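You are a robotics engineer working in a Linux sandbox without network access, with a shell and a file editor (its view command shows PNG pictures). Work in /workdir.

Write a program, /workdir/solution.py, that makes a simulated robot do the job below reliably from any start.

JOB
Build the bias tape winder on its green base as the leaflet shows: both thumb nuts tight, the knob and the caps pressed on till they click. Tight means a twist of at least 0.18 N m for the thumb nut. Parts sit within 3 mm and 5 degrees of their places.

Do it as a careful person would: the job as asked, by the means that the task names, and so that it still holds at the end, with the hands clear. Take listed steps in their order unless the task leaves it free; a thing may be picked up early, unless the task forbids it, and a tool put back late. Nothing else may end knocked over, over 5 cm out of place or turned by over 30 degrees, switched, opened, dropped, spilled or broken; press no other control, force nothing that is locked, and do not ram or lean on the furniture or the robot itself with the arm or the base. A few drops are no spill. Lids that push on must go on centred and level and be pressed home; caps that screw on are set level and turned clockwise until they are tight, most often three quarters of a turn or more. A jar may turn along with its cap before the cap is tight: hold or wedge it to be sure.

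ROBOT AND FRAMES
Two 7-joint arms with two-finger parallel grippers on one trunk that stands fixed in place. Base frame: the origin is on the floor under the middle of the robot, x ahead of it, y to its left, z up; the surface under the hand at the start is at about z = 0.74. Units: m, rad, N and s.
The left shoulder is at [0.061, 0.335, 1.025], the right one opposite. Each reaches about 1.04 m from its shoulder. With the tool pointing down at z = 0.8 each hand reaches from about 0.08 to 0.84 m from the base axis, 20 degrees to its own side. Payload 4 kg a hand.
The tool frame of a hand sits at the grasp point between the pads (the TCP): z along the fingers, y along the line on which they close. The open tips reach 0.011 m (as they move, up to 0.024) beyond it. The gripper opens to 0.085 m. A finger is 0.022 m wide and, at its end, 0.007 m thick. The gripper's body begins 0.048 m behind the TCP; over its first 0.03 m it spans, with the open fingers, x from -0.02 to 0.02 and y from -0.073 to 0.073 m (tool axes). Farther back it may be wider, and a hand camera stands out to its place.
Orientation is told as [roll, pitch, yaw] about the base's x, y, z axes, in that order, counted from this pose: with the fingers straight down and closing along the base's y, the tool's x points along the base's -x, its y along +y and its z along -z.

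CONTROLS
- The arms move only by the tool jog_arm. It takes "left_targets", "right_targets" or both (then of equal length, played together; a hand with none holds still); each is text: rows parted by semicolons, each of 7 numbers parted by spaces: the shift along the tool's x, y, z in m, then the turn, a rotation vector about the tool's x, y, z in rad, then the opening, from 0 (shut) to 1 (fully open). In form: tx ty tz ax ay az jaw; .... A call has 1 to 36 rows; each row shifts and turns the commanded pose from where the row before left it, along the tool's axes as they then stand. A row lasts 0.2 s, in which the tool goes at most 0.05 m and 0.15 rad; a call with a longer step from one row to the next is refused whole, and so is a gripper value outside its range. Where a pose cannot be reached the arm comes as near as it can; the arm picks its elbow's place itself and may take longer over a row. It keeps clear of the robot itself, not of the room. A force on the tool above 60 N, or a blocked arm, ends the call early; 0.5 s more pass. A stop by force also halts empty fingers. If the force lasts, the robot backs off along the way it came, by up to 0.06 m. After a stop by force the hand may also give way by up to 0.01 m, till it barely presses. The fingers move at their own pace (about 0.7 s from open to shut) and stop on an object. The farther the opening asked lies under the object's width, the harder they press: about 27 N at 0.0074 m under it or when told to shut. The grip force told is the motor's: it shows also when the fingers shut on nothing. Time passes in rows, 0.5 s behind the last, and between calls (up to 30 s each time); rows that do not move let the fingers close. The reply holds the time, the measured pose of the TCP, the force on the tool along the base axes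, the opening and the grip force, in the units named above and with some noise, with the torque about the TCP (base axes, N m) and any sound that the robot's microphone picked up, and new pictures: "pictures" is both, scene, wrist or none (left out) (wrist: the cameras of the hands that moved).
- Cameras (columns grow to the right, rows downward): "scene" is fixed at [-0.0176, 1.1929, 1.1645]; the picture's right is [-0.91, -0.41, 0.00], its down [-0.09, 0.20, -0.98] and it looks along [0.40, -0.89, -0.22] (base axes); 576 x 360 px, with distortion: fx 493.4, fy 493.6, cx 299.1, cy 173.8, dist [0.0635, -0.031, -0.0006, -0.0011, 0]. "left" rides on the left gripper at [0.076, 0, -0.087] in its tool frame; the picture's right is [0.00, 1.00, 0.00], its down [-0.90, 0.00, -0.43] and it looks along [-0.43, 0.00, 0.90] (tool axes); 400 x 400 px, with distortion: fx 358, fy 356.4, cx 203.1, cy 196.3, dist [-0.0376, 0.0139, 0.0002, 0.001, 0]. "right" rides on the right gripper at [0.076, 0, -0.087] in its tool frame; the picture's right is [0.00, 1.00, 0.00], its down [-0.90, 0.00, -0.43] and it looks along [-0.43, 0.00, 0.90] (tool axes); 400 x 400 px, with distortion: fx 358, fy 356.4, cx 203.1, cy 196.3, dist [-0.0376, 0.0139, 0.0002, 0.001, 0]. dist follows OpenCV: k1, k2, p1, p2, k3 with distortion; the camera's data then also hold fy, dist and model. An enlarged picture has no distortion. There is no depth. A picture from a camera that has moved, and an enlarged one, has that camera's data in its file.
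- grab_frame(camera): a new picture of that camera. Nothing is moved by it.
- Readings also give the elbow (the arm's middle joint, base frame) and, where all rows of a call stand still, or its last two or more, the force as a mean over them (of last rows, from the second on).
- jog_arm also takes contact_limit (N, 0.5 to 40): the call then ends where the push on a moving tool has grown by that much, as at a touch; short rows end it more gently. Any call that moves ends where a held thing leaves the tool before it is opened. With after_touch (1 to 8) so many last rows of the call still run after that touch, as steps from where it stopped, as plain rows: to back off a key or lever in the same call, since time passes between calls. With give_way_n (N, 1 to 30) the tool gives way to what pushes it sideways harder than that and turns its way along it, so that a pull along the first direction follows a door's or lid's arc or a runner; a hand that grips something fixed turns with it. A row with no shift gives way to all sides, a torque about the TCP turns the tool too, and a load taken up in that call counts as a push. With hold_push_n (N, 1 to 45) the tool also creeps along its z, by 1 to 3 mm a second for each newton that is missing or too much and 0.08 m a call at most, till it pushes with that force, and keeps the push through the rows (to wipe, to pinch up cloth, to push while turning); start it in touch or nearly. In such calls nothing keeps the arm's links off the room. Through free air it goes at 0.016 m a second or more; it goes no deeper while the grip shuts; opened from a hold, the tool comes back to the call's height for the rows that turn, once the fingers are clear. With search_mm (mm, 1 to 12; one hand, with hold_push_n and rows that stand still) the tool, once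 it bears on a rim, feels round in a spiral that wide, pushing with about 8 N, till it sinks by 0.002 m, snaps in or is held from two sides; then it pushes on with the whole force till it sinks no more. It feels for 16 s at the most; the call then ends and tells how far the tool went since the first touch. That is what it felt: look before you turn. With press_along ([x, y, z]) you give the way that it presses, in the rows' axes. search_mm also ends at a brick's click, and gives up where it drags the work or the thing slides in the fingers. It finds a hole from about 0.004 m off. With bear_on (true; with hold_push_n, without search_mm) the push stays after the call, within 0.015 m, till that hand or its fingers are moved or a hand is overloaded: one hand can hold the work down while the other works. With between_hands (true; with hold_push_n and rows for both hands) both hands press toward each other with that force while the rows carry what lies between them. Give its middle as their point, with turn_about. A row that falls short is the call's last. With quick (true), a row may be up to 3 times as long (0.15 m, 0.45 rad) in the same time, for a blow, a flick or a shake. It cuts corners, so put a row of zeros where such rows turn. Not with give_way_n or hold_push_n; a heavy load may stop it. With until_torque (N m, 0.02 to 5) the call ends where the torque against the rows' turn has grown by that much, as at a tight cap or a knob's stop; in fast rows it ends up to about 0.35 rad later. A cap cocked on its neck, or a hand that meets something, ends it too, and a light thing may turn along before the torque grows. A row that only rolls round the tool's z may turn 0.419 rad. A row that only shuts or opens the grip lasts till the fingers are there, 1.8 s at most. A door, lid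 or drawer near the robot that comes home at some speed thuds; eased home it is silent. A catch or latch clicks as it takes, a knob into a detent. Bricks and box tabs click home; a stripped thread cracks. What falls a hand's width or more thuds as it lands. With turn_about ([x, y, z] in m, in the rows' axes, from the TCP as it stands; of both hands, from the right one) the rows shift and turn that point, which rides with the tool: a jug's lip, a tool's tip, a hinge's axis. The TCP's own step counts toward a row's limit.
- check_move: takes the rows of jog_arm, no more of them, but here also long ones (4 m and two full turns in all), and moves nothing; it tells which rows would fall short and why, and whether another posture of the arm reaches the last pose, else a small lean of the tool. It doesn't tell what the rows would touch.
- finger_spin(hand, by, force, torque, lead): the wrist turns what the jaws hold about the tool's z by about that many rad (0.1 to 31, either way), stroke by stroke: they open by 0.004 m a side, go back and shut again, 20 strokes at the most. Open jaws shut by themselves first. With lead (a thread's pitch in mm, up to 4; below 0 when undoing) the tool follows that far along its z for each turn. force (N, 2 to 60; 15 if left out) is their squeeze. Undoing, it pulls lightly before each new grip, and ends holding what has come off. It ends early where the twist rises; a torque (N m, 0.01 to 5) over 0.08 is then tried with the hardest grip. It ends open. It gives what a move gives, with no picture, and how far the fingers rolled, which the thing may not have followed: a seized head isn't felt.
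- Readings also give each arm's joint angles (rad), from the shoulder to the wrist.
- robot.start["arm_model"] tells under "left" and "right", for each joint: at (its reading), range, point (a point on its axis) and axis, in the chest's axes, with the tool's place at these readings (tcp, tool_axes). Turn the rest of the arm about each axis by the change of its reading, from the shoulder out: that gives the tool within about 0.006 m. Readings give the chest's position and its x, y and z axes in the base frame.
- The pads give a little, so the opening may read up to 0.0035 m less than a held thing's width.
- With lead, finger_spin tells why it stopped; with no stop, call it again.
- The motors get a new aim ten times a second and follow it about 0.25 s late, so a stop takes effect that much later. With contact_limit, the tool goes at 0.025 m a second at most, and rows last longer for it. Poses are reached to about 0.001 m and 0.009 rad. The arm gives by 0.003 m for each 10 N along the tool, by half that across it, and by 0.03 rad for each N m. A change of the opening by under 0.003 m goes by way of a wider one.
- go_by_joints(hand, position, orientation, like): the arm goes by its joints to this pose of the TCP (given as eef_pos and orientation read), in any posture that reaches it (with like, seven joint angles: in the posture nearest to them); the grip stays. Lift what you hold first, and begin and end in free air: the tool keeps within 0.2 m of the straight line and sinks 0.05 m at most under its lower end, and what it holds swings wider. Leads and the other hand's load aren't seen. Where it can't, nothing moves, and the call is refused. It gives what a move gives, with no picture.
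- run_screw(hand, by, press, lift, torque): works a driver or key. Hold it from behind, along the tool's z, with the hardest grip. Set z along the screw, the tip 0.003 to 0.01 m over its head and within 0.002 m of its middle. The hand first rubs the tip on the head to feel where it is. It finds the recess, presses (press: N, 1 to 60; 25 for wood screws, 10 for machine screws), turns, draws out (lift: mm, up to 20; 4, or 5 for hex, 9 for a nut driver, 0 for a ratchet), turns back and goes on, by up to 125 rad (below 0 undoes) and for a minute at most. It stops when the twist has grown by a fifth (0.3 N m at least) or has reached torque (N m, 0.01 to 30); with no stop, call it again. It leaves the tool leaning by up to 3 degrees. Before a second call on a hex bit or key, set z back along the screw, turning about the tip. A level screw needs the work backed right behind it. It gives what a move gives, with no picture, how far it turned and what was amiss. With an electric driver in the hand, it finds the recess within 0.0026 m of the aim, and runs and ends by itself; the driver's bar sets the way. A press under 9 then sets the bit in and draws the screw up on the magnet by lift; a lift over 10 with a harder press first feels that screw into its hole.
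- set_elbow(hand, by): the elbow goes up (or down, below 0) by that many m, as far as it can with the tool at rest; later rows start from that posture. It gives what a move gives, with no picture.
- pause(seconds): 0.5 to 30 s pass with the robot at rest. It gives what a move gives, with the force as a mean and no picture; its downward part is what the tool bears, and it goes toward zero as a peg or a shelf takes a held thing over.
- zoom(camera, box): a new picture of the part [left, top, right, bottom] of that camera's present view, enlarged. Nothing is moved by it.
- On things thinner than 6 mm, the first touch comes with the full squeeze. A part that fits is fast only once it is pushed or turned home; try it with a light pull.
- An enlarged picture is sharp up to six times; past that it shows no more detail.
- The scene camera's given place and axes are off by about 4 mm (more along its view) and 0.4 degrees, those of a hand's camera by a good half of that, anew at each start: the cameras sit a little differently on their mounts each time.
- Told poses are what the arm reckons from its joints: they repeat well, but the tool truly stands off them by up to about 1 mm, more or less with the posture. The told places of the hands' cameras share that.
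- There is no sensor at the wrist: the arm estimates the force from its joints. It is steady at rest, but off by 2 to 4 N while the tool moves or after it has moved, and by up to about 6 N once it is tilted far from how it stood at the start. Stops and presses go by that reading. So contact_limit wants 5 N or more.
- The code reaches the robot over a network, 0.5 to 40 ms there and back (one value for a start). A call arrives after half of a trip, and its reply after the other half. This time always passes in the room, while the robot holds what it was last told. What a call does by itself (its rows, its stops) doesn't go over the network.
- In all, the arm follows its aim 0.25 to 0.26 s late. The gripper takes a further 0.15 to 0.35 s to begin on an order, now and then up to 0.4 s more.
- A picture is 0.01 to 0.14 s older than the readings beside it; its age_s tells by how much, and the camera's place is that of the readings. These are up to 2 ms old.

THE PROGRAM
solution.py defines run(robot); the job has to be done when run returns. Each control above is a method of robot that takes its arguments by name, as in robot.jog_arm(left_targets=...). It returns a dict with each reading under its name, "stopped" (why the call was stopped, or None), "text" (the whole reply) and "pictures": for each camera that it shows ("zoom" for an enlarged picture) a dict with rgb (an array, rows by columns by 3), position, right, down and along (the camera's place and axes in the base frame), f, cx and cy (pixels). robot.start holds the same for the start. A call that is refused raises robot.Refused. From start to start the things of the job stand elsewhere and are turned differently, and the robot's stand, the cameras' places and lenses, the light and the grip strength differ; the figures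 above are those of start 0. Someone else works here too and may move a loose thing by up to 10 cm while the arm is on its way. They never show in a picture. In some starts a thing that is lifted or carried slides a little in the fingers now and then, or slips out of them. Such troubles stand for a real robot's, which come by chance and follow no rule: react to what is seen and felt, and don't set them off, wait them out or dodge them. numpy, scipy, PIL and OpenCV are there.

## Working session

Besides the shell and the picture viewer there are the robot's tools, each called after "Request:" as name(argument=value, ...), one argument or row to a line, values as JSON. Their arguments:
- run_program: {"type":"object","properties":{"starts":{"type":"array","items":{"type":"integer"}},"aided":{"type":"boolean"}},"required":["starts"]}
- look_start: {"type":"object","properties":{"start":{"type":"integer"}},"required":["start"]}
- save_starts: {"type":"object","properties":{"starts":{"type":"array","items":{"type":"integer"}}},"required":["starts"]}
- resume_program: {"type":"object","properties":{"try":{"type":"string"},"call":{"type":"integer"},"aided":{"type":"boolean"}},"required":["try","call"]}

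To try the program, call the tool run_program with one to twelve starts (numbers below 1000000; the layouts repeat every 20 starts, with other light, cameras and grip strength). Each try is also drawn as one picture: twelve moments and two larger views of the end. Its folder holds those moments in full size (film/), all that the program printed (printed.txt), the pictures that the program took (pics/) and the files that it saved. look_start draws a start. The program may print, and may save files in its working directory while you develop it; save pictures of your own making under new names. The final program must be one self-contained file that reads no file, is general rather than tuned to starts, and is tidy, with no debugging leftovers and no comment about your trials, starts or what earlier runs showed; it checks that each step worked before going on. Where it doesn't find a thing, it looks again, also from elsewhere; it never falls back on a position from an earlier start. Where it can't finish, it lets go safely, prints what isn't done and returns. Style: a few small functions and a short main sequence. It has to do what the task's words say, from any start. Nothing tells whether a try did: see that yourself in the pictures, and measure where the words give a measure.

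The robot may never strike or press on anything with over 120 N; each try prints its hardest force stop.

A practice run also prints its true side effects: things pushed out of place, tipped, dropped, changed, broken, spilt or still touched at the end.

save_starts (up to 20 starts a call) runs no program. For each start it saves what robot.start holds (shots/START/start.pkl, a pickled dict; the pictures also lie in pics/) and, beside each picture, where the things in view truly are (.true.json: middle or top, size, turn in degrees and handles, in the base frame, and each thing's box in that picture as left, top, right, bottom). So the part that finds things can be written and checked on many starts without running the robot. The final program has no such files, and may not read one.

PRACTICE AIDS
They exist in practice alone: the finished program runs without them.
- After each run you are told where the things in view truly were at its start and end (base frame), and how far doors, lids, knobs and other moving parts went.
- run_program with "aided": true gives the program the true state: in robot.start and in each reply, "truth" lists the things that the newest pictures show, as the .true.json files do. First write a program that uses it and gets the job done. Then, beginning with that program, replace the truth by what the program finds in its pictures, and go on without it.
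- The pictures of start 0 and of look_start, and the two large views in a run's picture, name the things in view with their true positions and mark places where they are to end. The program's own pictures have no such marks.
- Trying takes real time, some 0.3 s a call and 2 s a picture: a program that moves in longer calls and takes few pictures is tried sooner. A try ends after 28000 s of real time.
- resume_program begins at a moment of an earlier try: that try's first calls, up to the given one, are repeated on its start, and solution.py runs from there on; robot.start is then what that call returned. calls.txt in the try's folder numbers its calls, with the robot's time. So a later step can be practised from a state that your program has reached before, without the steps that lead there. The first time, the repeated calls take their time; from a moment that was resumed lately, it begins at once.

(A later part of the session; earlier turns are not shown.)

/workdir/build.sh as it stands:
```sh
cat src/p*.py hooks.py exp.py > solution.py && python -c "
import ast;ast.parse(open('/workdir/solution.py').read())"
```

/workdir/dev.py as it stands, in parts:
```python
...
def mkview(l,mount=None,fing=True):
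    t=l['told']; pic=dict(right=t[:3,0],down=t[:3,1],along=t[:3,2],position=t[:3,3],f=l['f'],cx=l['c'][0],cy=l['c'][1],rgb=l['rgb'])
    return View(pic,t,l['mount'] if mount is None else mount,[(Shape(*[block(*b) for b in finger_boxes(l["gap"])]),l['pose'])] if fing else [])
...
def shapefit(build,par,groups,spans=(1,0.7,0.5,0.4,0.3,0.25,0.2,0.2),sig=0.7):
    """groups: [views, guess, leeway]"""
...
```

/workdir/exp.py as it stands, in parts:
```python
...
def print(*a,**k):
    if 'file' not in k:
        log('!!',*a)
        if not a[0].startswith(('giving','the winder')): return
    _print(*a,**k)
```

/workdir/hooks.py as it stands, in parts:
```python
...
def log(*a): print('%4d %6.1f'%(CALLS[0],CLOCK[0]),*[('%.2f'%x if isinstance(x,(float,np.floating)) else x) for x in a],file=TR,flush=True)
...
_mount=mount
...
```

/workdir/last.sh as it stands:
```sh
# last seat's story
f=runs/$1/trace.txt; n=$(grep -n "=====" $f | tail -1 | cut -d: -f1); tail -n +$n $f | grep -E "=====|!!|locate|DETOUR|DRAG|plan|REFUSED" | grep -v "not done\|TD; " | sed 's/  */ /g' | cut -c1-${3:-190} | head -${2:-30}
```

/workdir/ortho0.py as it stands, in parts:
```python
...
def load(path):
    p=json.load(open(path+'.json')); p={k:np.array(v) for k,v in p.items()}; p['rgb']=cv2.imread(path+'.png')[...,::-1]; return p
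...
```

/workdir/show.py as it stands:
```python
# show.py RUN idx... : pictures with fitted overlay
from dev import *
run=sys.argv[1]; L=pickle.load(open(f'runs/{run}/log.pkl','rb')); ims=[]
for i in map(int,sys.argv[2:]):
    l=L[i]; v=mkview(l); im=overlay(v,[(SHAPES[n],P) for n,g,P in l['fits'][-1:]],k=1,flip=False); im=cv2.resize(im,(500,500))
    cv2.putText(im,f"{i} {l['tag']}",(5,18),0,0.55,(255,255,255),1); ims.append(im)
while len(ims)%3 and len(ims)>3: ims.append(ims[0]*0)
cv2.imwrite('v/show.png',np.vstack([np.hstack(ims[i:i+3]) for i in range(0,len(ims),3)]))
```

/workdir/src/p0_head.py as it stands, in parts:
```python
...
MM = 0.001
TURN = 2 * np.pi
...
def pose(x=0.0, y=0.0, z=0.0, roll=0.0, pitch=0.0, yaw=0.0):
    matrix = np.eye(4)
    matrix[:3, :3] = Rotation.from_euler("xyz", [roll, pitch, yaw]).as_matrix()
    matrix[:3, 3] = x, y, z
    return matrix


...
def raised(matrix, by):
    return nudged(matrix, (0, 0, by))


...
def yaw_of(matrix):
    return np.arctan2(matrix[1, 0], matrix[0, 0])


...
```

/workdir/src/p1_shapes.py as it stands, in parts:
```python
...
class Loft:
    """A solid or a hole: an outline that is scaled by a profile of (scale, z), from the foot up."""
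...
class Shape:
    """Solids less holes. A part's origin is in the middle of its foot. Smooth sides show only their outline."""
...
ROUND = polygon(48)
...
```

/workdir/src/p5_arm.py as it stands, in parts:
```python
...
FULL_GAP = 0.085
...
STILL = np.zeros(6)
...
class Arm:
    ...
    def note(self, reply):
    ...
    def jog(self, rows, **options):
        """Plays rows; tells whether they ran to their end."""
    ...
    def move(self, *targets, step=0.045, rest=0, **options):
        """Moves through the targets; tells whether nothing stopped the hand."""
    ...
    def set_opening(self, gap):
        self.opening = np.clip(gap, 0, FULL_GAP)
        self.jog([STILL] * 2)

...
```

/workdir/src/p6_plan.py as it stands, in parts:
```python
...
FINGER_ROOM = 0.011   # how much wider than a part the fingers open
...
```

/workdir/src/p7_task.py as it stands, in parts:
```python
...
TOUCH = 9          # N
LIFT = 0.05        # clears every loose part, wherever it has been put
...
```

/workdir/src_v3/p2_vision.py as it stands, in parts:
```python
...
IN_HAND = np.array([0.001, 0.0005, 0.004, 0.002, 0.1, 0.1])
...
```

```bash
cd /workdir; for s in 3 13 14 15 16 17 18 19 1 11 25 22; do f=runs/021_start$s/trace.txt; echo -n "s$s:$(grep -c TESTDROP $f)+$(grep -c 'slipped out' $f)/$(grep -c DETOUR $f)/$(grep -c DRAG $f)  "; done; echo; sh last.sh 021_start18 4 150; sh last.sh 021_start25 4 150; sh last.sh 021_start22 24 150; grep -h "!!" runs/021_*/trace.txt | sed 's/.*!! //' | grep -v "TESTDROP\|TD;\|not done" | sort | uniq -c | sort -rn; tail -22 runs/021_start13/trace.txt | cut -c1-210 | sed 's/  */ /g'
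```

```text
s3:7+1/2/0  s13:5+2/1/0  s14:6+0/2/0  s15:3+0/0/0  s16:2+1/0/0  s17:14+0/3/1  s18:1+0/0/0  s19:7+0/2/0  s1:4+0/2/0  s11:7+0/1/0  s25:6+0/4/0  s22:5+0/4/1  
 46 79.5 ===== 0 thrust collar real 264
 46 79.5 plan right 0.24 leans [0. 0.] drop 0 at [345.7 194.9 740. -0. 0. 0.1] to [-67.8 0. 0. 0. 0. 60. ]
 50 114.2 !! the thrust collar is not where it was; looking for it
 66 142.6 locate 14 thrust collar from [346. 195. 745.] at [321. 189. 732.] tilt 83 agr [0.22 0.17 0.59] err [-111.4 35. -13.1] tilt 0
 572 1497.2 ===== 11 guide roller real 3528
 572 1497.2 plan left 0.62 leans [0. 0.] drop 0 at [ 310.5 -191.7 740. -0. 0. -0.2] to [107.1 -44. 41. 0. 0. 135. ]
 581 1519.7 !! TESTDROP 10 15 z 0.87
 597 1544.7 locate 107 guide roller from [ 374. -191. 810.] at [ 392. -192. 780.] tilt 58 agr [0.14 0.13 0.09] err [233.5 507.6 771.1] tilt 90
 600 1539.5 ===== 15 reel core real 2968
 600 1539.5 plan right 0.23 leans [0. 0.] drop 0 at [ 540. -324.7 740. -0. 0. -5. ] to [ 60.1 0. 46.5 0. 0. 120. ]
 607 1553.8 !! TESTDROP 5 22 z 0.82
 621 1577.3 locate 113 reel core from [ 582. -158. 753.] at [ 591. -182. 752.] tilt 88 agr [0.14 0.06 0.18] err [17.6 34.8 0.4] tilt 0
 636 1622.2 locate 117 reel core from [ 574. -215. 753.] at [ 574. -216. 754.] tilt 0 agr [0.58 0.63 0.45] err [0.7 1. 1.7] tilt 0
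 636 1622.2 plan right 0.23 leans [0. 0.] drop 0 at [ 573.7 -216. 741.2 0. -0. 0.3] to [ 60.1 0. 46.5 0. 0. 105. ]
 642 1643.9 !! the fingers missed the reel core; looking for it
 656 1666.5 locate 121 reel core from [ 574. -216. 754.] at [ 574. -216. 753.] tilt 0 agr [0.38 0.46 0.43] err [1. 1.1 0.8] tilt 0
 656 1666.5 plan right 0.32 leans [0. 0.] drop 0 at [ 574. -215.9 740.3 -0. 0. -3.8] to [60.1 0. 46.5 0. 0. 60. ]
 660 1682.9 !! the reel core is not where it was; looking for it
 674 1705.7 locate 125 reel core from [ 574. -216. 753.] at [ 574. -216. 752.] tilt 0 agr [0.42 0.45 0.45] err [0.9 1. 0.3] tilt 0
 674 1705.7 plan right 0.93 leans [0. 0.] drop 0 at [ 573.9 -216. 739.8 0. 0. -3.2] to [ 60.1 0. 46.5 0. 0. 120. ]
 687 1744.2 !! the reel core does not show in its place; looking for it
 703 1772.4 locate 131 reel core from [567. 6. 813.] at [571. 9. 821.] tilt 23 agr [0.7 0.42 0.52] err [-0.1 -0.2 0.6] tilt 21
 703 1772.4 plan left 0.57 leans [0.4 0. ] drop 0 at [567.2 5.5 809.1 -16.1 16.8 -2.6] to [60.1 0. 46.5 0. 0. 75. ]
 717 1824.9 !! the reel core does not show in its place; looking for it
 731 1848.6 locate 137 reel core from [568. 5. 813.] at [572. 8. 822.] tilt 24 agr [0.67 0.42 0.55] err [-0.1 -0. 1.5] tilt 21
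 731 1848.6 plan left 1.24 leans [0.42 0. ] drop 0 at [567.5 5.6 810.1 -3.9 23.6 18.5] to [ 60.1 0. 46.5 0. 0. 150. ]
 735 1879.1 !! the reel core is not where it was; looking for it
 749 1900.6 locate 141 reel core from [572. 8. 822.] at [572. 8. 821.] tilt 24 agr [0.67 0.43 0.54] err [0.3 0.1 1. ] tilt 21
 749 1900.6 plan left 1.72 leans [0.58 0.2 ] drop 0 at [567.9 5.7 809.5 -10. 21.5 2.6] to [60.1 0. 46.5 0. 0. 90. ]
 755 1935.6 !! the fingers missed the reel core; looking for it
 769 1959.1 locate 145 reel core from [575. 10. 821.] at [573. 8. 821.] tilt 23 agr [0.7 0.41 0.51] err [ 0.7 -0. 0.9] tilt 21
 769 1959.1 DRAG reel core [60.3 0.8 55.5 -6.8 22.5 98.9]
      9 the winder is built
      2 the reel core is not where it was; looking for it
      2 the reel core does not show in its place; looking for it
      2 the fingers missed the reel core; looking for it
      2 the bridge plate does not show in its place; looking for it
      2 a part has slipped out of the right hand; looking for it
      2 a part has slipped out of the left hand; looking for it
      1 the thumb nut is not where it was; looking for it
      1 the thrust collar is not where it was; looking for it
      1 the fingers missed the thrust collar; looking for it
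      1 the fingers met something at the bridge plate; looking for it
      1 the crank arm is not where it was; looking for it
      1 the crank arm does not show in its place; looking for it
      1 giving up: no hand can get at the reel core
      1 giving up: a thrust collar is not to be found
      1 giving up: a guide roller is not to be found
 635 1626.4 !! TESTDROP 5 26 z 0.86
 635 1626.4 !! TD; looking for it
 649 1647.6 locate 126 cap from [ 510. -174. 748.] at [ 509. -130. 753.] tilt 81 agr [0.2 0.19 0.44]
 664 1684.0 locate 130 cap from [ 468. -248. 748.] at [ 468. -249. 749.] tilt 0 agr [0.82 0.77 0.84]
 664 1684.0 state
 664 1684.0 plan right 0.65 leans [0. 0.] drop 0 at [ 468.3 -248.7 740.5 0. -0. 0.9] to [-67.8 0. 57. 0. 0. 135. ]
 668 1700.2 fit 133 inspect r agr 0.79 d [ 0.1 0.2 -0. 0. 0. 0.6]
 672 1710.2 fit 134 check_hold r agr 0.61 d [ 0.9 0.1 -1.4 -0. -0.8 0.1]
 674 1714.5 sunk short 0.90 F [-0.4, 0.2, 0.6] gap 22.00 31.00
 677 1717.4 fit 135 inspect r agr 0.64 d [-0. -0.2 -0.2 0. -0. 0. ]
 677 1717.4 mounted cap [-68.5 -0.2 58.8 -0. -0. 135. ]
 682 1723.9 > jog_arm {'hold_push_n': 20} z 850.6 F [-4.8, -4.7, 20.6] T [-0.46, -0.17, 0.04] gap 0.00 24.00 heard: snap
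 683 1725.4 ===== 18 cap real 3342
 683 1725.4 state
 683 1725.4 plan right 0.64 leans [0. 0.] drop 0 at [ 432.1 -197.9 740. 0. -0. -0.6] to [60.1 0. 89. 0. 0. 75. ]
 687 1731.6 fit 136 inspect r agr 0.77 d [-0. -0.2 -0. -0. -0. 0.2]
 691 1740.5 fit 137 check_hold r agr 0.78 d [ 0.9 0.1 0.8 0. -1.1 -0.1]
 693 1745.0 sunk short -0.30 F [1.2, -3.3, 1.4] gap 21.10 29.00
 696 1747.8 fit 138 inspect r agr 0.88 d [-0.1 -0. 0.5 -0. -0. 0.1]
 696 1747.8 mounted cap [60.1 -0. 89.5 -0. -0. 75.1]
 700 1752.3 > jog_arm {} z 884.5 F [0.7, -1.0, -1.0] T [-0.23, -0.08, 0.02] gap 0.00 27.30 heard: snap
 702 1755.5 !! the winder is built
```

```bash
cd /workdir && awk '$1>=636 && $1<=717' runs/021_start22/trace.txt | grep -v "locate\|state" | cut -c1-210 | sed 's/  */ /g'; grep TESTDROP runs/021_start18/trace.txt; for f in runs/02[01]_*/trace.txt runs/018_*/trace.txt; do awk '/===== 15/{p=1} /===== 16/{p=0} p && /sunk short/{printf "%s/%s/%s ", $5,$(NF-1),$NF}' $f; done; python show.py 021_start22 120 128 129 130 135 136
```

```text
 636 1622.2 plan right 0.23 leans [0. 0.] drop 0 at [ 573.7 -216. 741.2 0. -0. 0.3] to [ 60.1 0. 46.5 0. 0. 105. ]
 640 1638.0 fit 120 inspect r agr 0.56 d [ 0.4 0.4 0. 0. -0. 0.9] err [-1.4 0.6 1.7] tilt 0
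 642 1643.9 > jog_arm {} z 768.9 F [0.0, -2.2, -1.0] T [0.3, 0.13, 0.27] gap 38.30 0.00 stopped in row 2 (right hand): the held thing left the tool; the commanded pose is now the measured one
 642 1643.9 !! the fingers missed the reel core; looking for it
 656 1666.5 plan right 0.32 leans [0. 0.] drop 0 at [ 574. -215.9 740.3 -0. 0. -3.8] to [60.1 0. 46.5 0. 0. 60. ]
 660 1682.9 fit 124 inspect r agr 0.36 d [ 0.1 -0.1 -0. -0. -0. -0.8] err [-0.1 1.9 0.8] tilt 0
 660 1682.9 !! the reel core is not where it was; looking for it
 674 1705.7 plan right 0.93 leans [0. 0.] drop 0 at [ 573.9 -216. 739.8 0. 0. -3.2] to [ 60.1 0. 46.5 0. 0. 120. ]
 678 1723.4 fit 128 inspect r agr 0.45 d [ 0.4 -0. 0. 0. -0. 2.1] err [-0.2 -0.8 0.3] tilt 0
 682 1732.7 fit 129 check_hold r agr 0.42 d [ 0.9 -0. -1.4 0. 0.6 -0.3] err [ 0.6 0. -1.6] tilt 0
 684 1741.4 sunk short 1.05 F [-0.5, -2.0, 1.6] gap 38.90 2.70
 687 1744.2 fit 130 inspect r agr 0.27 d [-0. -0. -0. 0. 0. 0.1] err [ 4.4 -1.7 -7. ] tilt 21
 687 1744.2 !! the reel core does not show in its place; looking for it
 703 1772.4 plan left 0.57 leans [0.4 0. ] drop 0 at [567.2 5.5 809.1 -16.1 16.8 -2.6] to [60.1 0. 46.5 0. 0. 75. ]
 707 1801.3 fit 134 inspect l agr 0.47 d [ 0.8 0.6 -0.2 2.3 -0.7 5.5] err [ 0.6 -0.3 0.4] tilt 21
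 711 1810.9 fit 135 check_hold l agr 0.52 d [-0.2 -0.9 -2.4 -0.1 4. -2.6] err [ 1.3 -0.5 -2. ] tilt 4
 714 1822.1 sunk short 2.59 F [2.1, 2.8, 3.1] gap 39.20 3.20
 717 1824.9 fit 136 inspect l agr 0.29 d [ 0.1 -0.2 0.6 0.1 -0. -0.2] err [ 3.7 -1.1 -6.6] tilt 21
 717 1824.9 !! the reel core does not show in its place; looking for it
  88  197.6 !! TESTDROP 5 16 z 0.85
1.44/40.00/4.00 1.38/39.60/2.20 1.13/40.90/5.90 0.66/39.60/1.70 1.28/40.30/5.70 0.47/39.50/4.90 0.30/40.80/4.40 0.90/40.70/5.50 1.13/39.90/4.00 0.87/40.70/4.60 1.09/40.30/6.90 0.87/40.80/5.20 0.33/40.40/10.30 1.16/39.90/3.00 1.21/40.50/6.30 1.05/38.90/2.70 2.59/39.20/3.20 1.12/39.60/2.90 1.06/40.30/5.10 -0.54/38.90/0.20 1.27/40.30/7.00 0.81/40.00/5.10 0.83/40.50/4.10 1.17/40.10/5.40 0.51/40.90/4.00 0.64/39.70/1.20 0.85/40.50/9.70 0.83/40.30/4.90 
```

View /workdir/v/show.png

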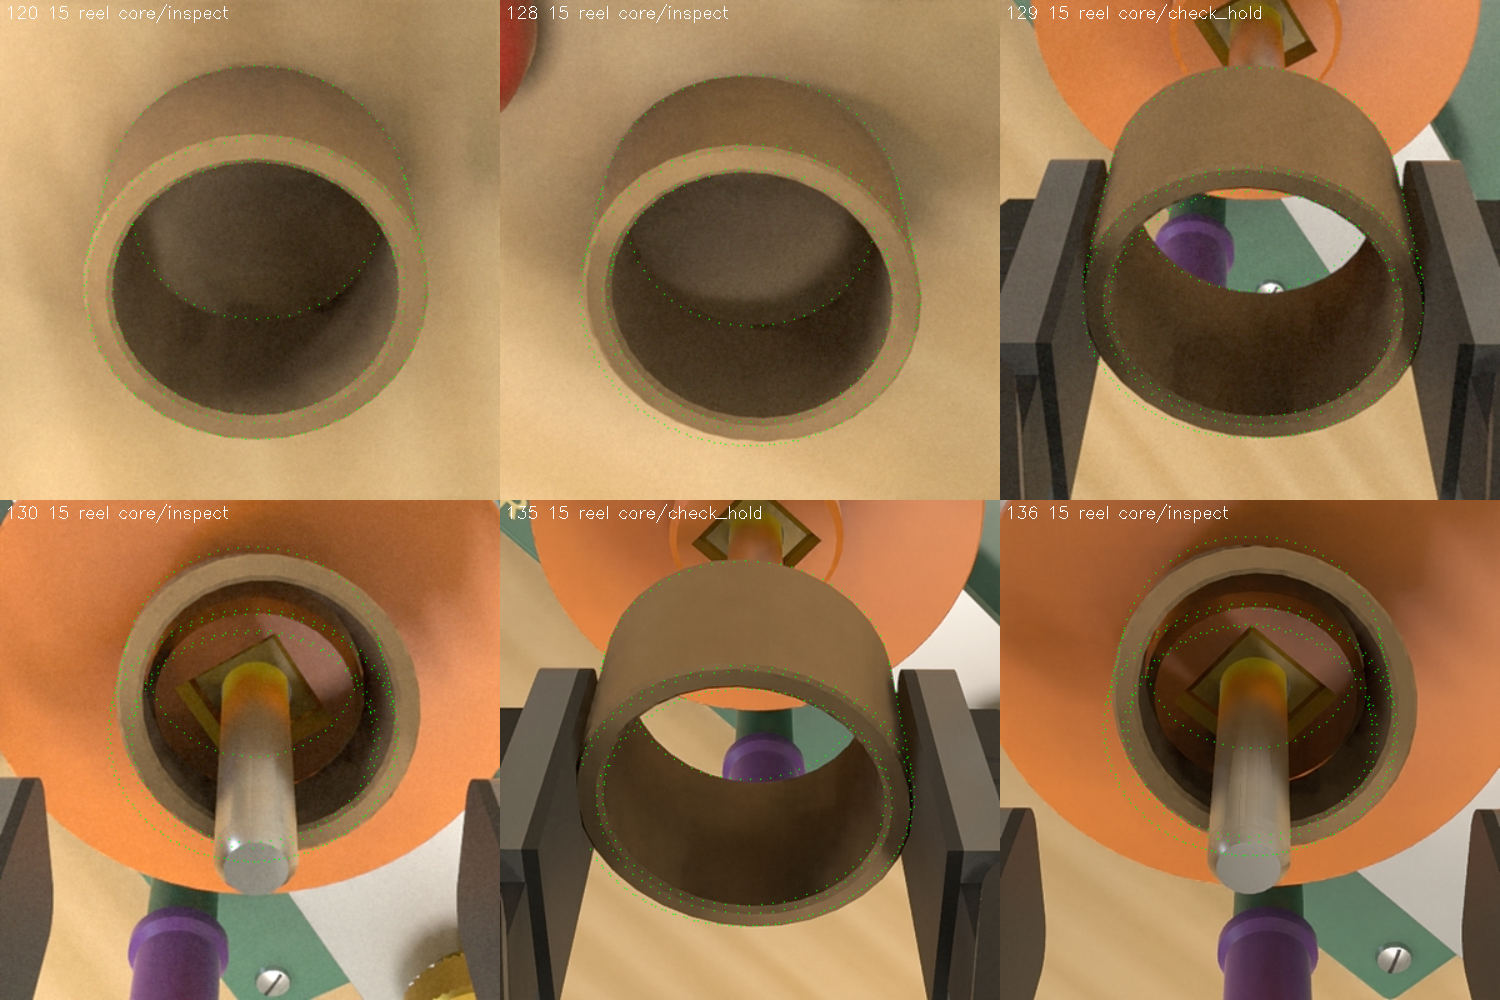

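```bash
cd /workdir && cat > t31.py <<'EOF'
from t25 import *
def build(a,b,c):
    ang=np.arange(48)*TURN/48; 
    def ring(r): return ROUND*(1+(a+b*np.cos(2*ang)+c*np.sin(2*ang))/r)[:,None]
    return Shape(Loft(ring(20.3),[(20.3,0.4),(20.3,24.6),(19.9,25)]),Loft(ring(16.9),[(16.9,0),(16.9,24.35),(17.55,25)],hole=True))
for run in sys.argv[1:]:
    L=pickle.load(open(f'runs/{run}/log.pkl','rb'))
    for i,l in enumerate(L):
        if l['tag'] in('15 reel core/check_hold',) and l['fits']:
            P=l['fits'][-1][2]; P=P@pose(yaw=yaw_of(inv(P)@l['pose']))
            t=[t for t in l['truth'] if 'core' in t['name']]
            print(run,i,'gap %.1f'%(l['gap']*1e3),{k:v for k,v in t[0].items() if k not in('name','box','centre','yaw','tilt')} if t else '',end=' ')
            shapefit(build,dict(a=0,b=0,c=0),[([mkview(l)],P,IN_HAND)],spans=(1,0.7,0.5,0.3,0.2))
EOF
python t31.py 021_start22 021_start3 021_start13 021_start14 021_start15 021_start16 021_start17 021_start19 020_start0 020_start10 020_start12 2>&1 | cut -c1-200; grep -rhi "crush\|dent\|squash\|spoil" runs/*/printed.txt runs/*/trace.txt | sort | uniq -c | head
```

```text
021_start22 129 gap 39.2 {'size': [0.041, 0.041, 0.025], 'foot_top_z': [0.868, 0.894]} {'a': 0.04, 'b': 0.04, 'c': 0.57}
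021_start22 135 gap 39.2 {'size': [0.041, 0.041, 0.025], 'foot_top_z': [0.866, 0.894]} {'a': 0.09, 'b': 0.09, 'c': 0.62}
021_start3 96 gap 39.6 {'size': [0.041, 0.041, 0.025], 'foot_top_z': [0.866, 0.892]} {'a': 0.02, 'b': 0.0, 'c': -0.0}
021_start13 120 gap 40.5 {'size': [0.041, 0.041, 0.025], 'foot_top_z': [0.866, 0.891]} {'a': -0.0, 'b': 0.01, 'c': 0.0}
021_start14 105 gap 40.3 {'size': [0.041, 0.041, 0.025], 'foot_top_z': [0.867, 0.892]} {'a': 0.0, 'b': 0.07, 'c': -0.0}
021_start15 75 gap 40.8 {'size': [0.041, 0.041, 0.025], 'foot_top_z': [0.868, 0.894]} {'a': 0.04, 'b': 0.03, 'c': -0.01}
021_start16 76 gap 40.4 {'size': [0.041, 0.041, 0.025], 'foot_top_z': [0.868, 0.893]} {'a': 0.05, 'b': -0.03, 'c': -0.02}
021_start17 201 gap 39.9 {'size': [0.041, 0.041, 0.025], 'foot_top_z': [0.867, 0.892]} {'a': 0.03, 'b': 0.02, 'c': 0.0}
021_start19 118 gap 40.5 {'size': [0.041, 0.041, 0.025], 'foot_top_z': [0.869, 0.894]} {'a': 0.03, 'b': 0.04, 'c': -0.01}
020_start0 119 gap 40.0 {'size': [0.041, 0.041, 0.025], 'foot_top_z': [0.867, 0.893]} {'a': 0.03, 'b': 0.01, 'c': -0.0}
020_start10 116 gap 39.6 {'size': [0.041, 0.041, 0.025], 'foot_top_z': [0.867, 0.892]} {'a': 0.02, 'b': -0.02, 'c': -0.01}
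020_start12 152 gap 39.6 {'size': [0.041, 0.041, 0.025], 'foot_top_z': [0.868, 0.894]} {'a': 0.01, 'b': 0.06, 'c': -0.01}
```

```bash
cd /workdir && for f in runs/01[58]_*/trace.txt runs/02[01]_*/trace.txt; do awk -v f=${f:5:11} '/===== 13/{q=1} q==1 && /sunk short/{F=$NF; q=2} /===== 15/{p=1} /===== 16/{p=0} p && /sunk short/{printf "%s %s/%s(%s)  ", f,$(NF-1),$NF,F}' $f; done | sed 's/_start/s/g; s/0\//\//g; s/0(/(/g; s/0)/)/g'; echo; python t31.py $(ls -d runs/018_* | xargs -n1 basename) 2>&1 | sed "s/{'size.*\]}//"; grep -rn -i "core" src_old/* | grep -i "squeeze\|crush\|gentl" | cut -c1-220 | head
```

```text
015s/ 40.7/5.2(22.7)  015s1/ 40.0/3.5(22.7)  015s10 39.6/3.7(34.3)  015s11 39.5/2.1(24.1)  015s13 40.5/5.3(30.2)  015s4/ 40.8/4.9(32.5)  015s5/ 40.4/10.9(37.9)  015s6/ 40.3/4.0(25.4)  015s7/ 39.7/2.9(32.5)  015s8/ 40.3/7.2(33.1)  015s9/ 40.0/2.9(18.6)  018s12 40.3/5.1(30.8)  018s14 38.9/0.2(34.9)  018s14 40.3/7.0(34.9)  018s16 40.0/5.1(33.1)  018s17 40.5/4.1(27.0)  018s18 40.1/5.4(33.4)  018s19 40.9/4.0(26.3)  018s2/ 39.7/1.2(17.9)  018s22 40.5/9.7(38.7)  018s29 40.3/4.9(33.6)  020s/ 40.0/4.0(24.2)  020s10 39.6/2.2(36.3)  020s11 40.9/5.9(25.5)  020s12 39.6/1.7(30.9)  020s7/ 40.3/5.7(33.0)  020s8/ 39.5/4.9(36.1)  020s9/ 40.8/4.4(19.1)  021s1/ 40.7/5.5(22.4)  021s11 39.9/4.0(24.7)  021s13 40.7/4.6(28.8)  021s14 40.3/6.9(37.6)  021s15 40.8/5.2(25.6)  021s16 40.4/10.3(35.2)  021s17 39.9/3.0(25.5)  021s19 40.5/6.3(23.5)  021s22 38.9/2.7(38.8)  021s22 39.2/3.2(38.8)  021s3/ 39.6/2.9(26.1)  
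018_start12 79 gap 40.3  {'a': 0.0, 'b': 0.01, 'c': 0.0}
018_start14 68 gap 38.9  {'a': -0.18, 'b': 0.12, 'c': -0.02}
018_start14 77 gap 40.3  {'a': 0.01, 'b': 0.06, 'c': -0.0}
018_start16 78 gap 40.0  {'a': 0.05, 'b': -0.03, 'c': -0.0}
018_start17 81 gap 40.5  {'a': 0.02, 'b': 0.02, 'c': -0.0}
018_start18 82 gap 40.1  {'a': 0.02, 'b': 0.03, 'c': -0.0}
018_start19 67 gap 40.9  {'a': 0.02, 'b': 0.01, 'c': -0.01}
018_start2 73 gap 39.7  {'a': 0.09, 'b': -0.11, 'c': -0.09}
018_start22 75 gap 40.5  {'a': 0.01, 'b': 0.02, 'c': -0.01}
018_start29 75 gap 40.3  {'a': 0.03, 'b': 0.01, 'c': -0.02}
```

```bash
cd /workdir && cat > exp.py <<'EOF'
RESUME=('021_start22',600); UNTIL=16
def grasp(plan):
    arm,part=plan.arm,plan.part; hand=part.place@plan.grip
    arm.move(raised(hand,LIFT-5*MM),hand,step=0.005,rest=1,contact_limit=TOUCH)
    for sq in (-1,-0.5,0,0,0.5,0.5,0.5,1,1,1,1,1.5,1.5,1.5,2,2,2,2.5,2.5,3,3.5,4):
        arm.set_opening(plan.width-sq*MM); a=(arm.gap*1e3,arm.grip_force); arm.jog([STILL]*2); log('SQ',sq,*a,arm.gap*1e3,arm.grip_force)
        arm.set_opening(plan.width+FINGER_ROOM)
    raise SystemError('done')
def _print(*a,**k):
    if 'file' in k:
        import builtins; builtins.print(*a,**k)
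EOF
sh build.sh
```

```text
(no output)
```

Request:
resume_program(
  try="021_start22",
  call=600,
)

```text
start 22: the program ran to its end; ended at 1627 s after 71 calls; force stops 0; side effects: tw core broken; picture: runs/022_start22/film.png
truly, at the start (base frame, m): thrust collar middle [0.4, 0.09, 0.745], turned 52.0 degrees; thrust collar middle [0.478, 0.33, 0.745], turned -95.0 degrees; thrust collar middle [0.406, 0.453, 0.745], turned -145.0 degrees; large gear middle [0.613, 0.286, 0.762], turned -160.0 degrees; idler gear middle [0.827, 0.445, 0.751], turned 113.0 degrees; small gear middle [0.449, 0.396, 0.762], turned 11.0 degrees; bridge pillar middle [0.598, 0.43, 0.756], turned 59.0 degrees; bridge pillar middle [0.581, 0.366, 0.756], turned 87.0 degrees; bridge plate middle [0.709, 0.121, 0.744], turned -91.0 degrees; crank arm middle [0.403, 0.249, 0.756], turned 1.0 degrees; lower reel flange middle [0.401, -0.273, 0.748], turned -121.0 degrees; reel core middle [0.539, -0.326, 0.752], turned -95.0 degrees; upper reel flange middle [0.727, -0.193, 0.748], turned -1.0 degrees; guide roller middle [0.632, -0.3, 0.756], turned 52.0 degrees; thumb nut middle [0.447, -0.037, 0.748], turned 83.0 degrees; thumb nut middle [0.521, -0.18, 0.748], turned -165.0 degrees
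truly, at the end (base frame, m): thrust collar middle [0.567, 0.133, 0.759], turned 66.0 degrees; thrust collar middle [0.567, 0.057, 0.759], turned -93.0 degrees; thrust collar middle [0.567, 0.005, 0.759], turned 170.0 degrees; large gear middle [0.567, 0.133, 0.786], turned -179.0 degrees; idler gear middle [0.567, 0.057, 0.775], turned 42.0 degrees; small gear middle [0.567, 0.005, 0.786], turned 0.0 degrees; bridge pillar middle [0.567, -0.077, 0.77], turned -118.0 degrees; bridge pillar middle [0.567, 0.208, 0.77], turned 34.0 degrees; bridge plate middle [0.567, 0.065, 0.791], turned -90.0 degrees; crank arm middle [0.567, 0.113, 0.813], turned -89.0 degrees; lower reel flange middle [0.567, 0.005, 0.805], turned -90.0 degrees; reel core middle [0.539, -0.326, 0.752], turned -95.0 degrees; upper reel flange middle [0.727, -0.193, 0.748], turned -1.0 degrees; thumb nut middle [0.567, 0.208, 0.803], turned 175.0 degrees; crank knob middle [0.568, 0.087, 0.827], turned 148.0 degrees; axle cap middle [0.464, 0.04, 0.748], turned 17.0 degrees
```

```bash
cd /workdir && grep -E "SQ|>" runs/022_start22/trace.txt | sed 's/  */ /g' | cut -c12-140
```

```text
 SQ -1 41.60 0.10 41.60 0.10
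 SQ -0.50 41.60 0.10 41.60 0.10
 SQ 0 40.80 0.60 40.80 0.60
 SQ 0 40.80 0.00 40.80 0.10
 SQ 0.50 40.80 2.30 40.80 2.50
 SQ 0.50 40.80 1.30 40.80 0.40
 SQ 0.50 40.80 2.60 40.80 3.30
 SQ 1 40.80 3.80 40.80 3.50
 SQ 1 40.80 4.40 40.80 4.60
 SQ 1 40.80 4.30 40.80 4.70
 SQ 1 40.80 4.30 40.80 3.70
 > jog_arm {} z 767.9 F [0.1, -2.2, 1.5] T [0.23, -0.04, 0.05] gap 38.10 8.00 heard: crack
 > jog_arm {} z 767.5 F [0.8, -1.6, -0.5] T [0.13, 0.04, 0.06] gap 42.10 0.20 stopped in row 1 (right hand): the held thing left 
 SQ 1.50 38.10 8.00 42.10 0.20
 SQ 1.50 39.20 0.00 39.20 0.00
 SQ 1.50 39.20 0.00 39.20 0.00
 SQ 2 39.20 0.10 39.20 0.10
 SQ 2 39.20 0.20 39.20 0.00
 SQ 2 39.20 0.10 39.20 0.10
 SQ 2.50 38.30 1.50 38.30 1.10
 SQ 2.50 38.30 0.10 38.30 0.70
 SQ 3 38.30 2.00 38.30 2.60
 SQ 3.50 38.10 3.60 38.10 4.10
 > jog_arm {} z 768.0 F [0.6, -1.4, -0.7] T [0.02, 0.0, 0.11] gap 36.70 1.10 stopped in row 2 (right hand): the held thing left t
 SQ 4 35.90 7.80 36.70 1.10
```

```bash
cd /workdir && cat > exp.py <<'EOF'
RESUME=('021_start22',600); UNTIL=16
_m=mount
def mount(b,seat): return _mount(b,ALLSEATS[16])
def grasp(plan):
    arm,part=plan.arm,plan.part; hand=part.place@plan.grip
    arm.move(raised(hand,LIFT-5*MM),hand,step=0.005,rest=1,contact_limit=TOUCH)
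    def go(*gaps):
        t=arm.reply['clock']; arm.opening=plan.width+gaps[-1]*MM
        arm.note(arm.robot.jog_arm(**{arm.name+'_targets':'; '.join('0 0 0 0 0 0 %.6f'%((plan.width+g*MM)/FULL_GAP) for g in gaps)}))
        return '%.1f/%.1f/%.1f'%(arm.gap*1e3,arm.grip_force,arm.reply['clock']-t)
    for name,pre,gaps in (('two rows',11,(-1.5,-1.5)),('one row',11,(-1.5,)),('near',2,(-1.5,)),('ramp',4,(1,0.5,0,-0.5,-1,-1.5))):
        out=[]
        for i in range(20 if name!='ramp' else 8):
            go(pre); out.append(go(*gaps))
        log('SQ',name,*out)
    go(3); log('SQ steps',*[go(g) for g in (0,-0.3,-0.6,-0.9,-1.2,-1.5,-1.8,-2.1,-2.4,-2.7,-3,-3,-3,-3)])
    raise SystemError('done')
def _print(*a,**k):
    if 'file' in k:
        import builtins; builtins.print(*a,**k)
EOF
sh build.sh; awk 'NR>=636 && NR<=644' runs/022_start22/calls.txt | tr '\n' ';'; tail -40 runs/022_start22/calls.txt | head -12 | tr '\n' ';'
```

```text
636 1584.9 s jog_arm;637 1585.8 s jog_arm;638 1587.3 s jog_arm;639 1589.3 s jog_arm;640 1590.0 s jog_arm;641 1591.4 s jog_arm;642 1592.7 s jog_arm;643 1593.6 s jog_arm;644 1594.9 s jog_arm;632 1580.4 s jog_arm;633 1581.8 s jog_arm;634 1582.7 s jog_arm;635 1583.8 s jog_arm;636 1584.9 s jog_arm;637 1585.8 s jog_arm;638 1587.3 s jog_arm;639 1589.3 s jog_arm;640 1590.0 s jog_arm;641 1591.4 s jog_arm;642 1592.7 s jog_arm;643 1593.6 s jog_arm;
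```

Request:
resume_program(
  try="021_start22",
  call=600,
)

```text
start 22: the program ran to its end; ended at 1737 s after 156 calls; force stops 0; side effects: tw high is still touched; picture: runs/023_start22/film.png
truly, at the start (base frame, m): thrust collar middle [0.4, 0.09, 0.745], turned 52.0 degrees; thrust collar middle [0.478, 0.33, 0.745], turned -95.0 degrees; thrust collar middle [0.406, 0.453, 0.745], turned -145.0 degrees; large gear middle [0.613, 0.286, 0.762], turned -160.0 degrees; idler gear middle [0.827, 0.445, 0.751], turned 113.0 degrees; small gear middle [0.449, 0.396, 0.762], turned 11.0 degrees; bridge pillar middle [0.598, 0.43, 0.756], turned 59.0 degrees; bridge pillar middle [0.581, 0.366, 0.756], turned 87.0 degrees; bridge plate middle [0.709, 0.121, 0.744], turned -91.0 degrees; crank arm middle [0.403, 0.249, 0.756], turned 1.0 degrees; lower reel flange middle [0.401, -0.273, 0.748], turned -121.0 degrees; reel core middle [0.539, -0.326, 0.752], turned -95.0 degrees; upper reel flange middle [0.727, -0.193, 0.748], turned -1.0 degrees; guide roller middle [0.632, -0.3, 0.756], turned 52.0 degrees; thumb nut middle [0.447, -0.037, 0.748], turned 83.0 degrees; thumb nut middle [0.521, -0.18, 0.748], turned -165.0 degrees
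truly, at the end (base frame, m): large gear middle [0.567, 0.133, 0.786], turned -179.0 degrees; bridge pillar middle [0.567, 0.208, 0.77], turned 34.0 degrees; bridge plate middle [0.567, 0.065, 0.791], turned -90.0 degrees; crank arm middle [0.567, 0.113, 0.813], turned -89.0 degrees; lower reel flange middle [0.567, 0.005, 0.805], turned -90.0 degrees; reel core middle [0.539, -0.326, 0.752], turned -95.0 degrees; upper reel flange middle [0.727, -0.193, 0.748], turned -1.0 degrees; thumb nut middle [0.567, 0.208, 0.803], turned 175.0 degrees; crank knob middle [0.568, 0.087, 0.827], turned 148.0 degrees; axle cap middle [0.464, 0.04, 0.748], turned 17.0 degrees; winder leaflet middle [0.881, 0.094, 0.873], turned -101.0 degrees; red tape gun middle [0.591, 0.631, 0.769], turned 10.0 degrees
```

```bash
cd /workdir && grep -E "SQ|>|Error" runs/023_start22/trace.txt | sed 's/  */ /g' | cut -c12-420
```

```text
 SQ two rows 21.9/5.1/2.0 21.9/4.4/1.4 21.9/4.6/1.3 21.9/5.1/1.8 21.9/4.2/1.3 21.9/4.5/1.4 21.9/4.2/1.3 21.9/4.1/1.3 21.9/4.1/1.3 21.9/4.2/1.4 21.9/4.4/1.3 21.9/3.8/1.1 21.9/3.8/1.5 21.9/4.3/1.4 21.9/4.0/1.3 21.9/5.2/1.8 21.9/4.8/1.3 21.9/4.3/1.4 21.9/4.4/1.3 21.9/4.3/1.3
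 SQ one row 21.9/4.3/1.1 21.9/4.1/1.1 21.9/4.7/1.1 21.9/4.1/1.1 21.9/4.6/1.1 21.9/4.7/1.1 21.9/4.0/1.2 21.9/4.4/1.1 21.9/4.1/1.1 21.9/4.5/1.1 21.9/4.4/1.1 21.9/4.5/1.1 21.9/4.3/1.1 21.9/3.9/1.1 21.9/4.4/1.2 21.9/4.1/0.9 21.9/4.0/1.1 21.9/4.9/1.1 21.9/4.7/1.2 21.9/4.5/1.1
 SQ near 21.9/4.3/0.7 21.9/4.5/1.2 21.9/4.9/1.2 21.9/6.7/1.2 21.9/16.6/1.2 21.9/6.3/1.2 21.9/16.7/1.2 21.9/5.4/1.2 21.9/5.8/1.3 21.9/6.2/1.2 21.9/16.2/1.2 21.9/6.3/1.2 21.9/4.5/1.4 21.9/6.2/1.2 21.9/4.5/1.3 21.9/3.7/1.2 21.9/5.6/1.2 21.9/4.8/1.2 21.9/4.3/1.3 21.9/5.8/1.2
 SQ ramp 21.9/4.7/2.2 21.9/5.4/2.6 21.9/4.9/2.4 21.9/4.3/2.6 21.9/4.4/2.2 21.9/5.6/2.2 21.9/4.8/2.4 21.9/5.3/2.7
 SQ steps 21.9/0.6/1.2 21.9/0.7/0.7 21.9/0.4/0.7 21.9/1.0/0.7 21.9/7.0/1.6 21.9/7.4/0.7 21.9/7.7/0.7 21.9/6.8/0.8 21.9/12.1/1.2 21.9/12.0/0.7 21.9/12.2/0.7 21.9/12.4/0.7 21.9/12.6/0.7 21.9/12.4/0.7
emError('done')
: done
```

```bash
cd /workdir && python - <<'EOF'
s=open('exp.py').read(); i=s.index('    for name,pre'); j=s.index("    raise SystemError")
s=s[:i]+'''    for pre,gaps,n in ((11,(-1.5,),50),(11,(-1.5,-1.5),40),(11,(-2,-2),30),(11,(-1,-1),30),(7,(-1.5,),30),(7,(-1.5,-1.5),30),(18,(-1.5,-1.5),30)):
        out=[]
        for i in range(n):
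            go(pre); go(pre); out.append(go(*gaps)[5:]+'>'+go(gaps[-1])[5:])
        log('SQ',pre,gaps,*out)
'''+s[j:]
open('exp.py','w').write(s)
EOF
sh build.sh; cat > t32.py <<'EOF'
import sys,re,numpy as np
from collections import Counter
for l in open(f'runs/{sys.argv[1]}/trace.txt'):
    if ' SQ ' in l:
        a=np.array(re.findall(r'([\d.]+)/([\d.]+)>([\d.]+)/([\d.]+)',l),float); m=np.median(a,0)
        print(l[l.index('SQ'):l.index(')')+1],len(a),'median',m,'odd:',[tuple(r.tolist()) for r in a if abs(r-m)[[1,3]].max()>0.35 or abs(r-m)[[0,2]].max()>1.2])
EOF
```

```text
(no output)
```

Request:
resume_program(
  try="021_start22",
  call=600,
)

```text
start 22: the program ran to its end; ended at 2522 s after 965 calls; force stops 0; side effects: tw high is still touched; picture: runs/024_start22/film.png
truly, at the start (base frame, m): thrust collar middle [0.4, 0.09, 0.745], turned 52.0 degrees; thrust collar middle [0.478, 0.33, 0.745], turned -95.0 degrees; thrust collar middle [0.406, 0.453, 0.745], turned -145.0 degrees; large gear middle [0.613, 0.286, 0.762], turned -160.0 degrees; idler gear middle [0.827, 0.445, 0.751], turned 113.0 degrees; small gear middle [0.449, 0.396, 0.762], turned 11.0 degrees; bridge pillar middle [0.598, 0.43, 0.756], turned 59.0 degrees; bridge pillar middle [0.581, 0.366, 0.756], turned 87.0 degrees; bridge plate middle [0.709, 0.121, 0.744], turned -91.0 degrees; crank arm middle [0.403, 0.249, 0.756], turned 1.0 degrees; lower reel flange middle [0.401, -0.273, 0.748], turned -121.0 degrees; reel core middle [0.539, -0.326, 0.752], turned -95.0 degrees; upper reel flange middle [0.727, -0.193, 0.748], turned -1.0 degrees; guide roller middle [0.632, -0.3, 0.756], turned 52.0 degrees; thumb nut middle [0.447,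 -0.037, 0.748], turned 83.0 degrees; thumb nut middle [0.521, -0.18, 0.748], turned -165.0 degrees
truly, at the end (base frame, m): large gear middle [0.567, 0.133, 0.786], turned -179.0 degrees; bridge pillar middle [0.567, 0.208, 0.77], turned 34.0 degrees; bridge plate middle [0.567, 0.065, 0.791], turned -90.0 degrees; crank arm middle [0.567, 0.113, 0.813], turned -89.0 degrees; lower reel flange middle [0.567, 0.005, 0.805], turned -90.0 degrees; reel core middle [0.539, -0.326, 0.752], turned -95.0 degrees; upper reel flange middle [0.727, -0.193, 0.748], turned -1.0 degrees; thumb nut middle [0.567, 0.208, 0.803], turned 175.0 degrees; crank knob middle [0.568, 0.087, 0.827], turned 148.0 degrees; axle cap middle [0.464, 0.04, 0.748], turned 17.0 degrees; winder leaflet middle [0.881, 0.094, 0.873], turned -101.0 degrees; red tape gun middle [0.591, 0.631, 0.769], turned 10.0 degrees
```

```bash
cd /workdir && python t32.py 024_start22
```

```text
SQ 11 (-1.5,) 50 median [5.  1.1 4.8 0.7] odd: [(5.3, 2.0, 5.0, 0.7), (5.7, 1.7, 5.6, 0.7), (5.9, 2.0, 5.3, 0.7), (4.8, 1.8, 4.7, 0.7), (16.2, 1.1, 4.7, 1.3), (5.3, 1.9, 5.0, 0.7), (16.8, 1.1, 5.8, 0.7), (5.5, 1.8, 5.9, 0.7), (17.2, 1.1, 5.6, 0.7), (5.7, 1.9, 5.4, 0.7), (16.7, 1.1, 5.7, 1.2), (6.0, 1.8, 5.6, 0.7), (5.6, 1.8, 5.7, 0.7), (5.0, 1.8, 5.4, 0.8), (16.7, 1.2, 5.3, 1.2), (16.6, 1.2, 5.0, 0.7), (17.1, 1.1, 5.2, 1.2), (5.6, 1.9, 4.9, 0.7), (5.3, 1.9, 5.6, 0.7), (17.0, 1.2, 5.5, 1.2), (5.6, 2.0, 5.2, 0.7), (16.6, 1.1, 5.7, 1.2), (16.7, 1.1, 4.8, 0.7), (17.0, 1.1, 5.5, 1.2), (5.9, 1.9, 5.6, 0.7)]
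SQ 11 (-1.5, -1.5) 40 median [5.   1.55 4.8  0.7 ] odd: [(5.4, 1.9, 5.4, 0.7), (5.7, 2.0, 5.8, 0.7), (5.2, 1.9, 5.6, 0.8), (5.0, 1.1, 4.4, 0.7), (5.3, 1.9, 5.8, 0.8), (4.4, 1.1, 4.6, 0.7), (5.1, 1.9, 6.0, 0.7), (5.7, 2.0, 4.9, 0.7), (5.5, 2.0, 5.4, 0.7), (5.3, 1.8, 6.0, 0.7), (5.4, 2.0, 5.5, 0.7), (5.1, 2.0, 5.5, 0.7), (5.0, 1.9, 5.4, 0.7), (5.6, 2.0, 5.3, 0.7), (5.4, 2.0, 5.5, 0.7), (5.6, 2.0, 5.2, 0.7)]
SQ 11 (-2, -2) 30 median [11.3   1.55 11.35  0.7 ] odd: [(7.4, 1.7, 8.2, 0.7), (8.9, 1.3, 8.1, 0.7), (11.4, 1.1, 11.8, 0.7), (8.3, 2.0, 8.9, 0.7), (9.0, 2.0, 9.5, 0.7), (9.5, 2.0, 8.9, 0.7), (8.8, 1.9, 8.9, 0.7), (8.9, 1.6, 9.0, 0.8), (9.8, 2.1, 8.9, 0.7), (8.3, 2.0, 9.2, 0.7), (9.4, 2.1, 9.4, 0.7), (9.3, 2.1, 9.3, 0.7), (8.9, 2.0, 9.3, 0.7)]
SQ 11 (-1, -1) 30 median [4.35 1.3  4.35 0.7 ] odd: [(1.0, 1.3, 1.8, 0.7)]
SQ 7 (-1.5,) 30 median [4.95 1.1  4.85 0.7 ] odd: [(5.2, 1.7, 5.3, 0.7), (12.9, 1.1, 5.2, 1.2), (16.7, 0.9, 5.2, 0.7), (14.4, 1.1, 5.3, 1.2), (5.1, 1.8, 5.3, 0.7), (15.2, 1.1, 6.1, 1.2), (17.0, 1.1, 4.7, 1.2), (5.8, 1.9, 4.9, 0.8), (5.2, 1.7, 5.3, 0.7), (5.2, 2.0, 5.4, 0.7), (4.6, 1.8, 4.9, 0.7), (5.0, 1.8, 5.4, 0.7), (5.5, 2.0, 5.7, 0.7), (13.1, 1.1, 5.4, 1.2), (5.2, 1.8, 5.4, 0.7)]
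SQ 7 (-1.5, -1.5) 30 median [4.95 1.5  4.9  0.7 ] odd: [(5.5, 1.9, 5.6, 0.7), (5.4, 2.1, 5.7, 0.7), (5.4, 1.9, 6.0, 0.7), (5.7, 1.9, 5.0, 0.7), (5.2, 1.9, 5.3, 0.8), (5.7, 1.9, 5.2, 0.7), (6.1, 2.0, 5.4, 0.7)]
SQ 18 (-1.5, -1.5) 30 median [4.9  1.75 4.85 0.7 ] odd: [(5.0, 1.3, 4.4, 0.7), (4.2, 1.3, 4.3, 0.7), (4.8, 2.3, 5.2, 0.7), (4.5, 1.3, 4.5, 0.7), (4.1, 1.3, 4.2, 0.7), (4.1, 1.3, 4.7, 0.7), (4.7, 1.3, 5.0, 0.7), (4.2, 1.3, 4.3, 0.7), (4.2, 1.4, 4.4, 0.7), (4.7, 1.3, 4.6, 0.8), (6.0, 2.1, 4.8, 0.7), (4.6, 1.3, 4.2, 0.7)]
```

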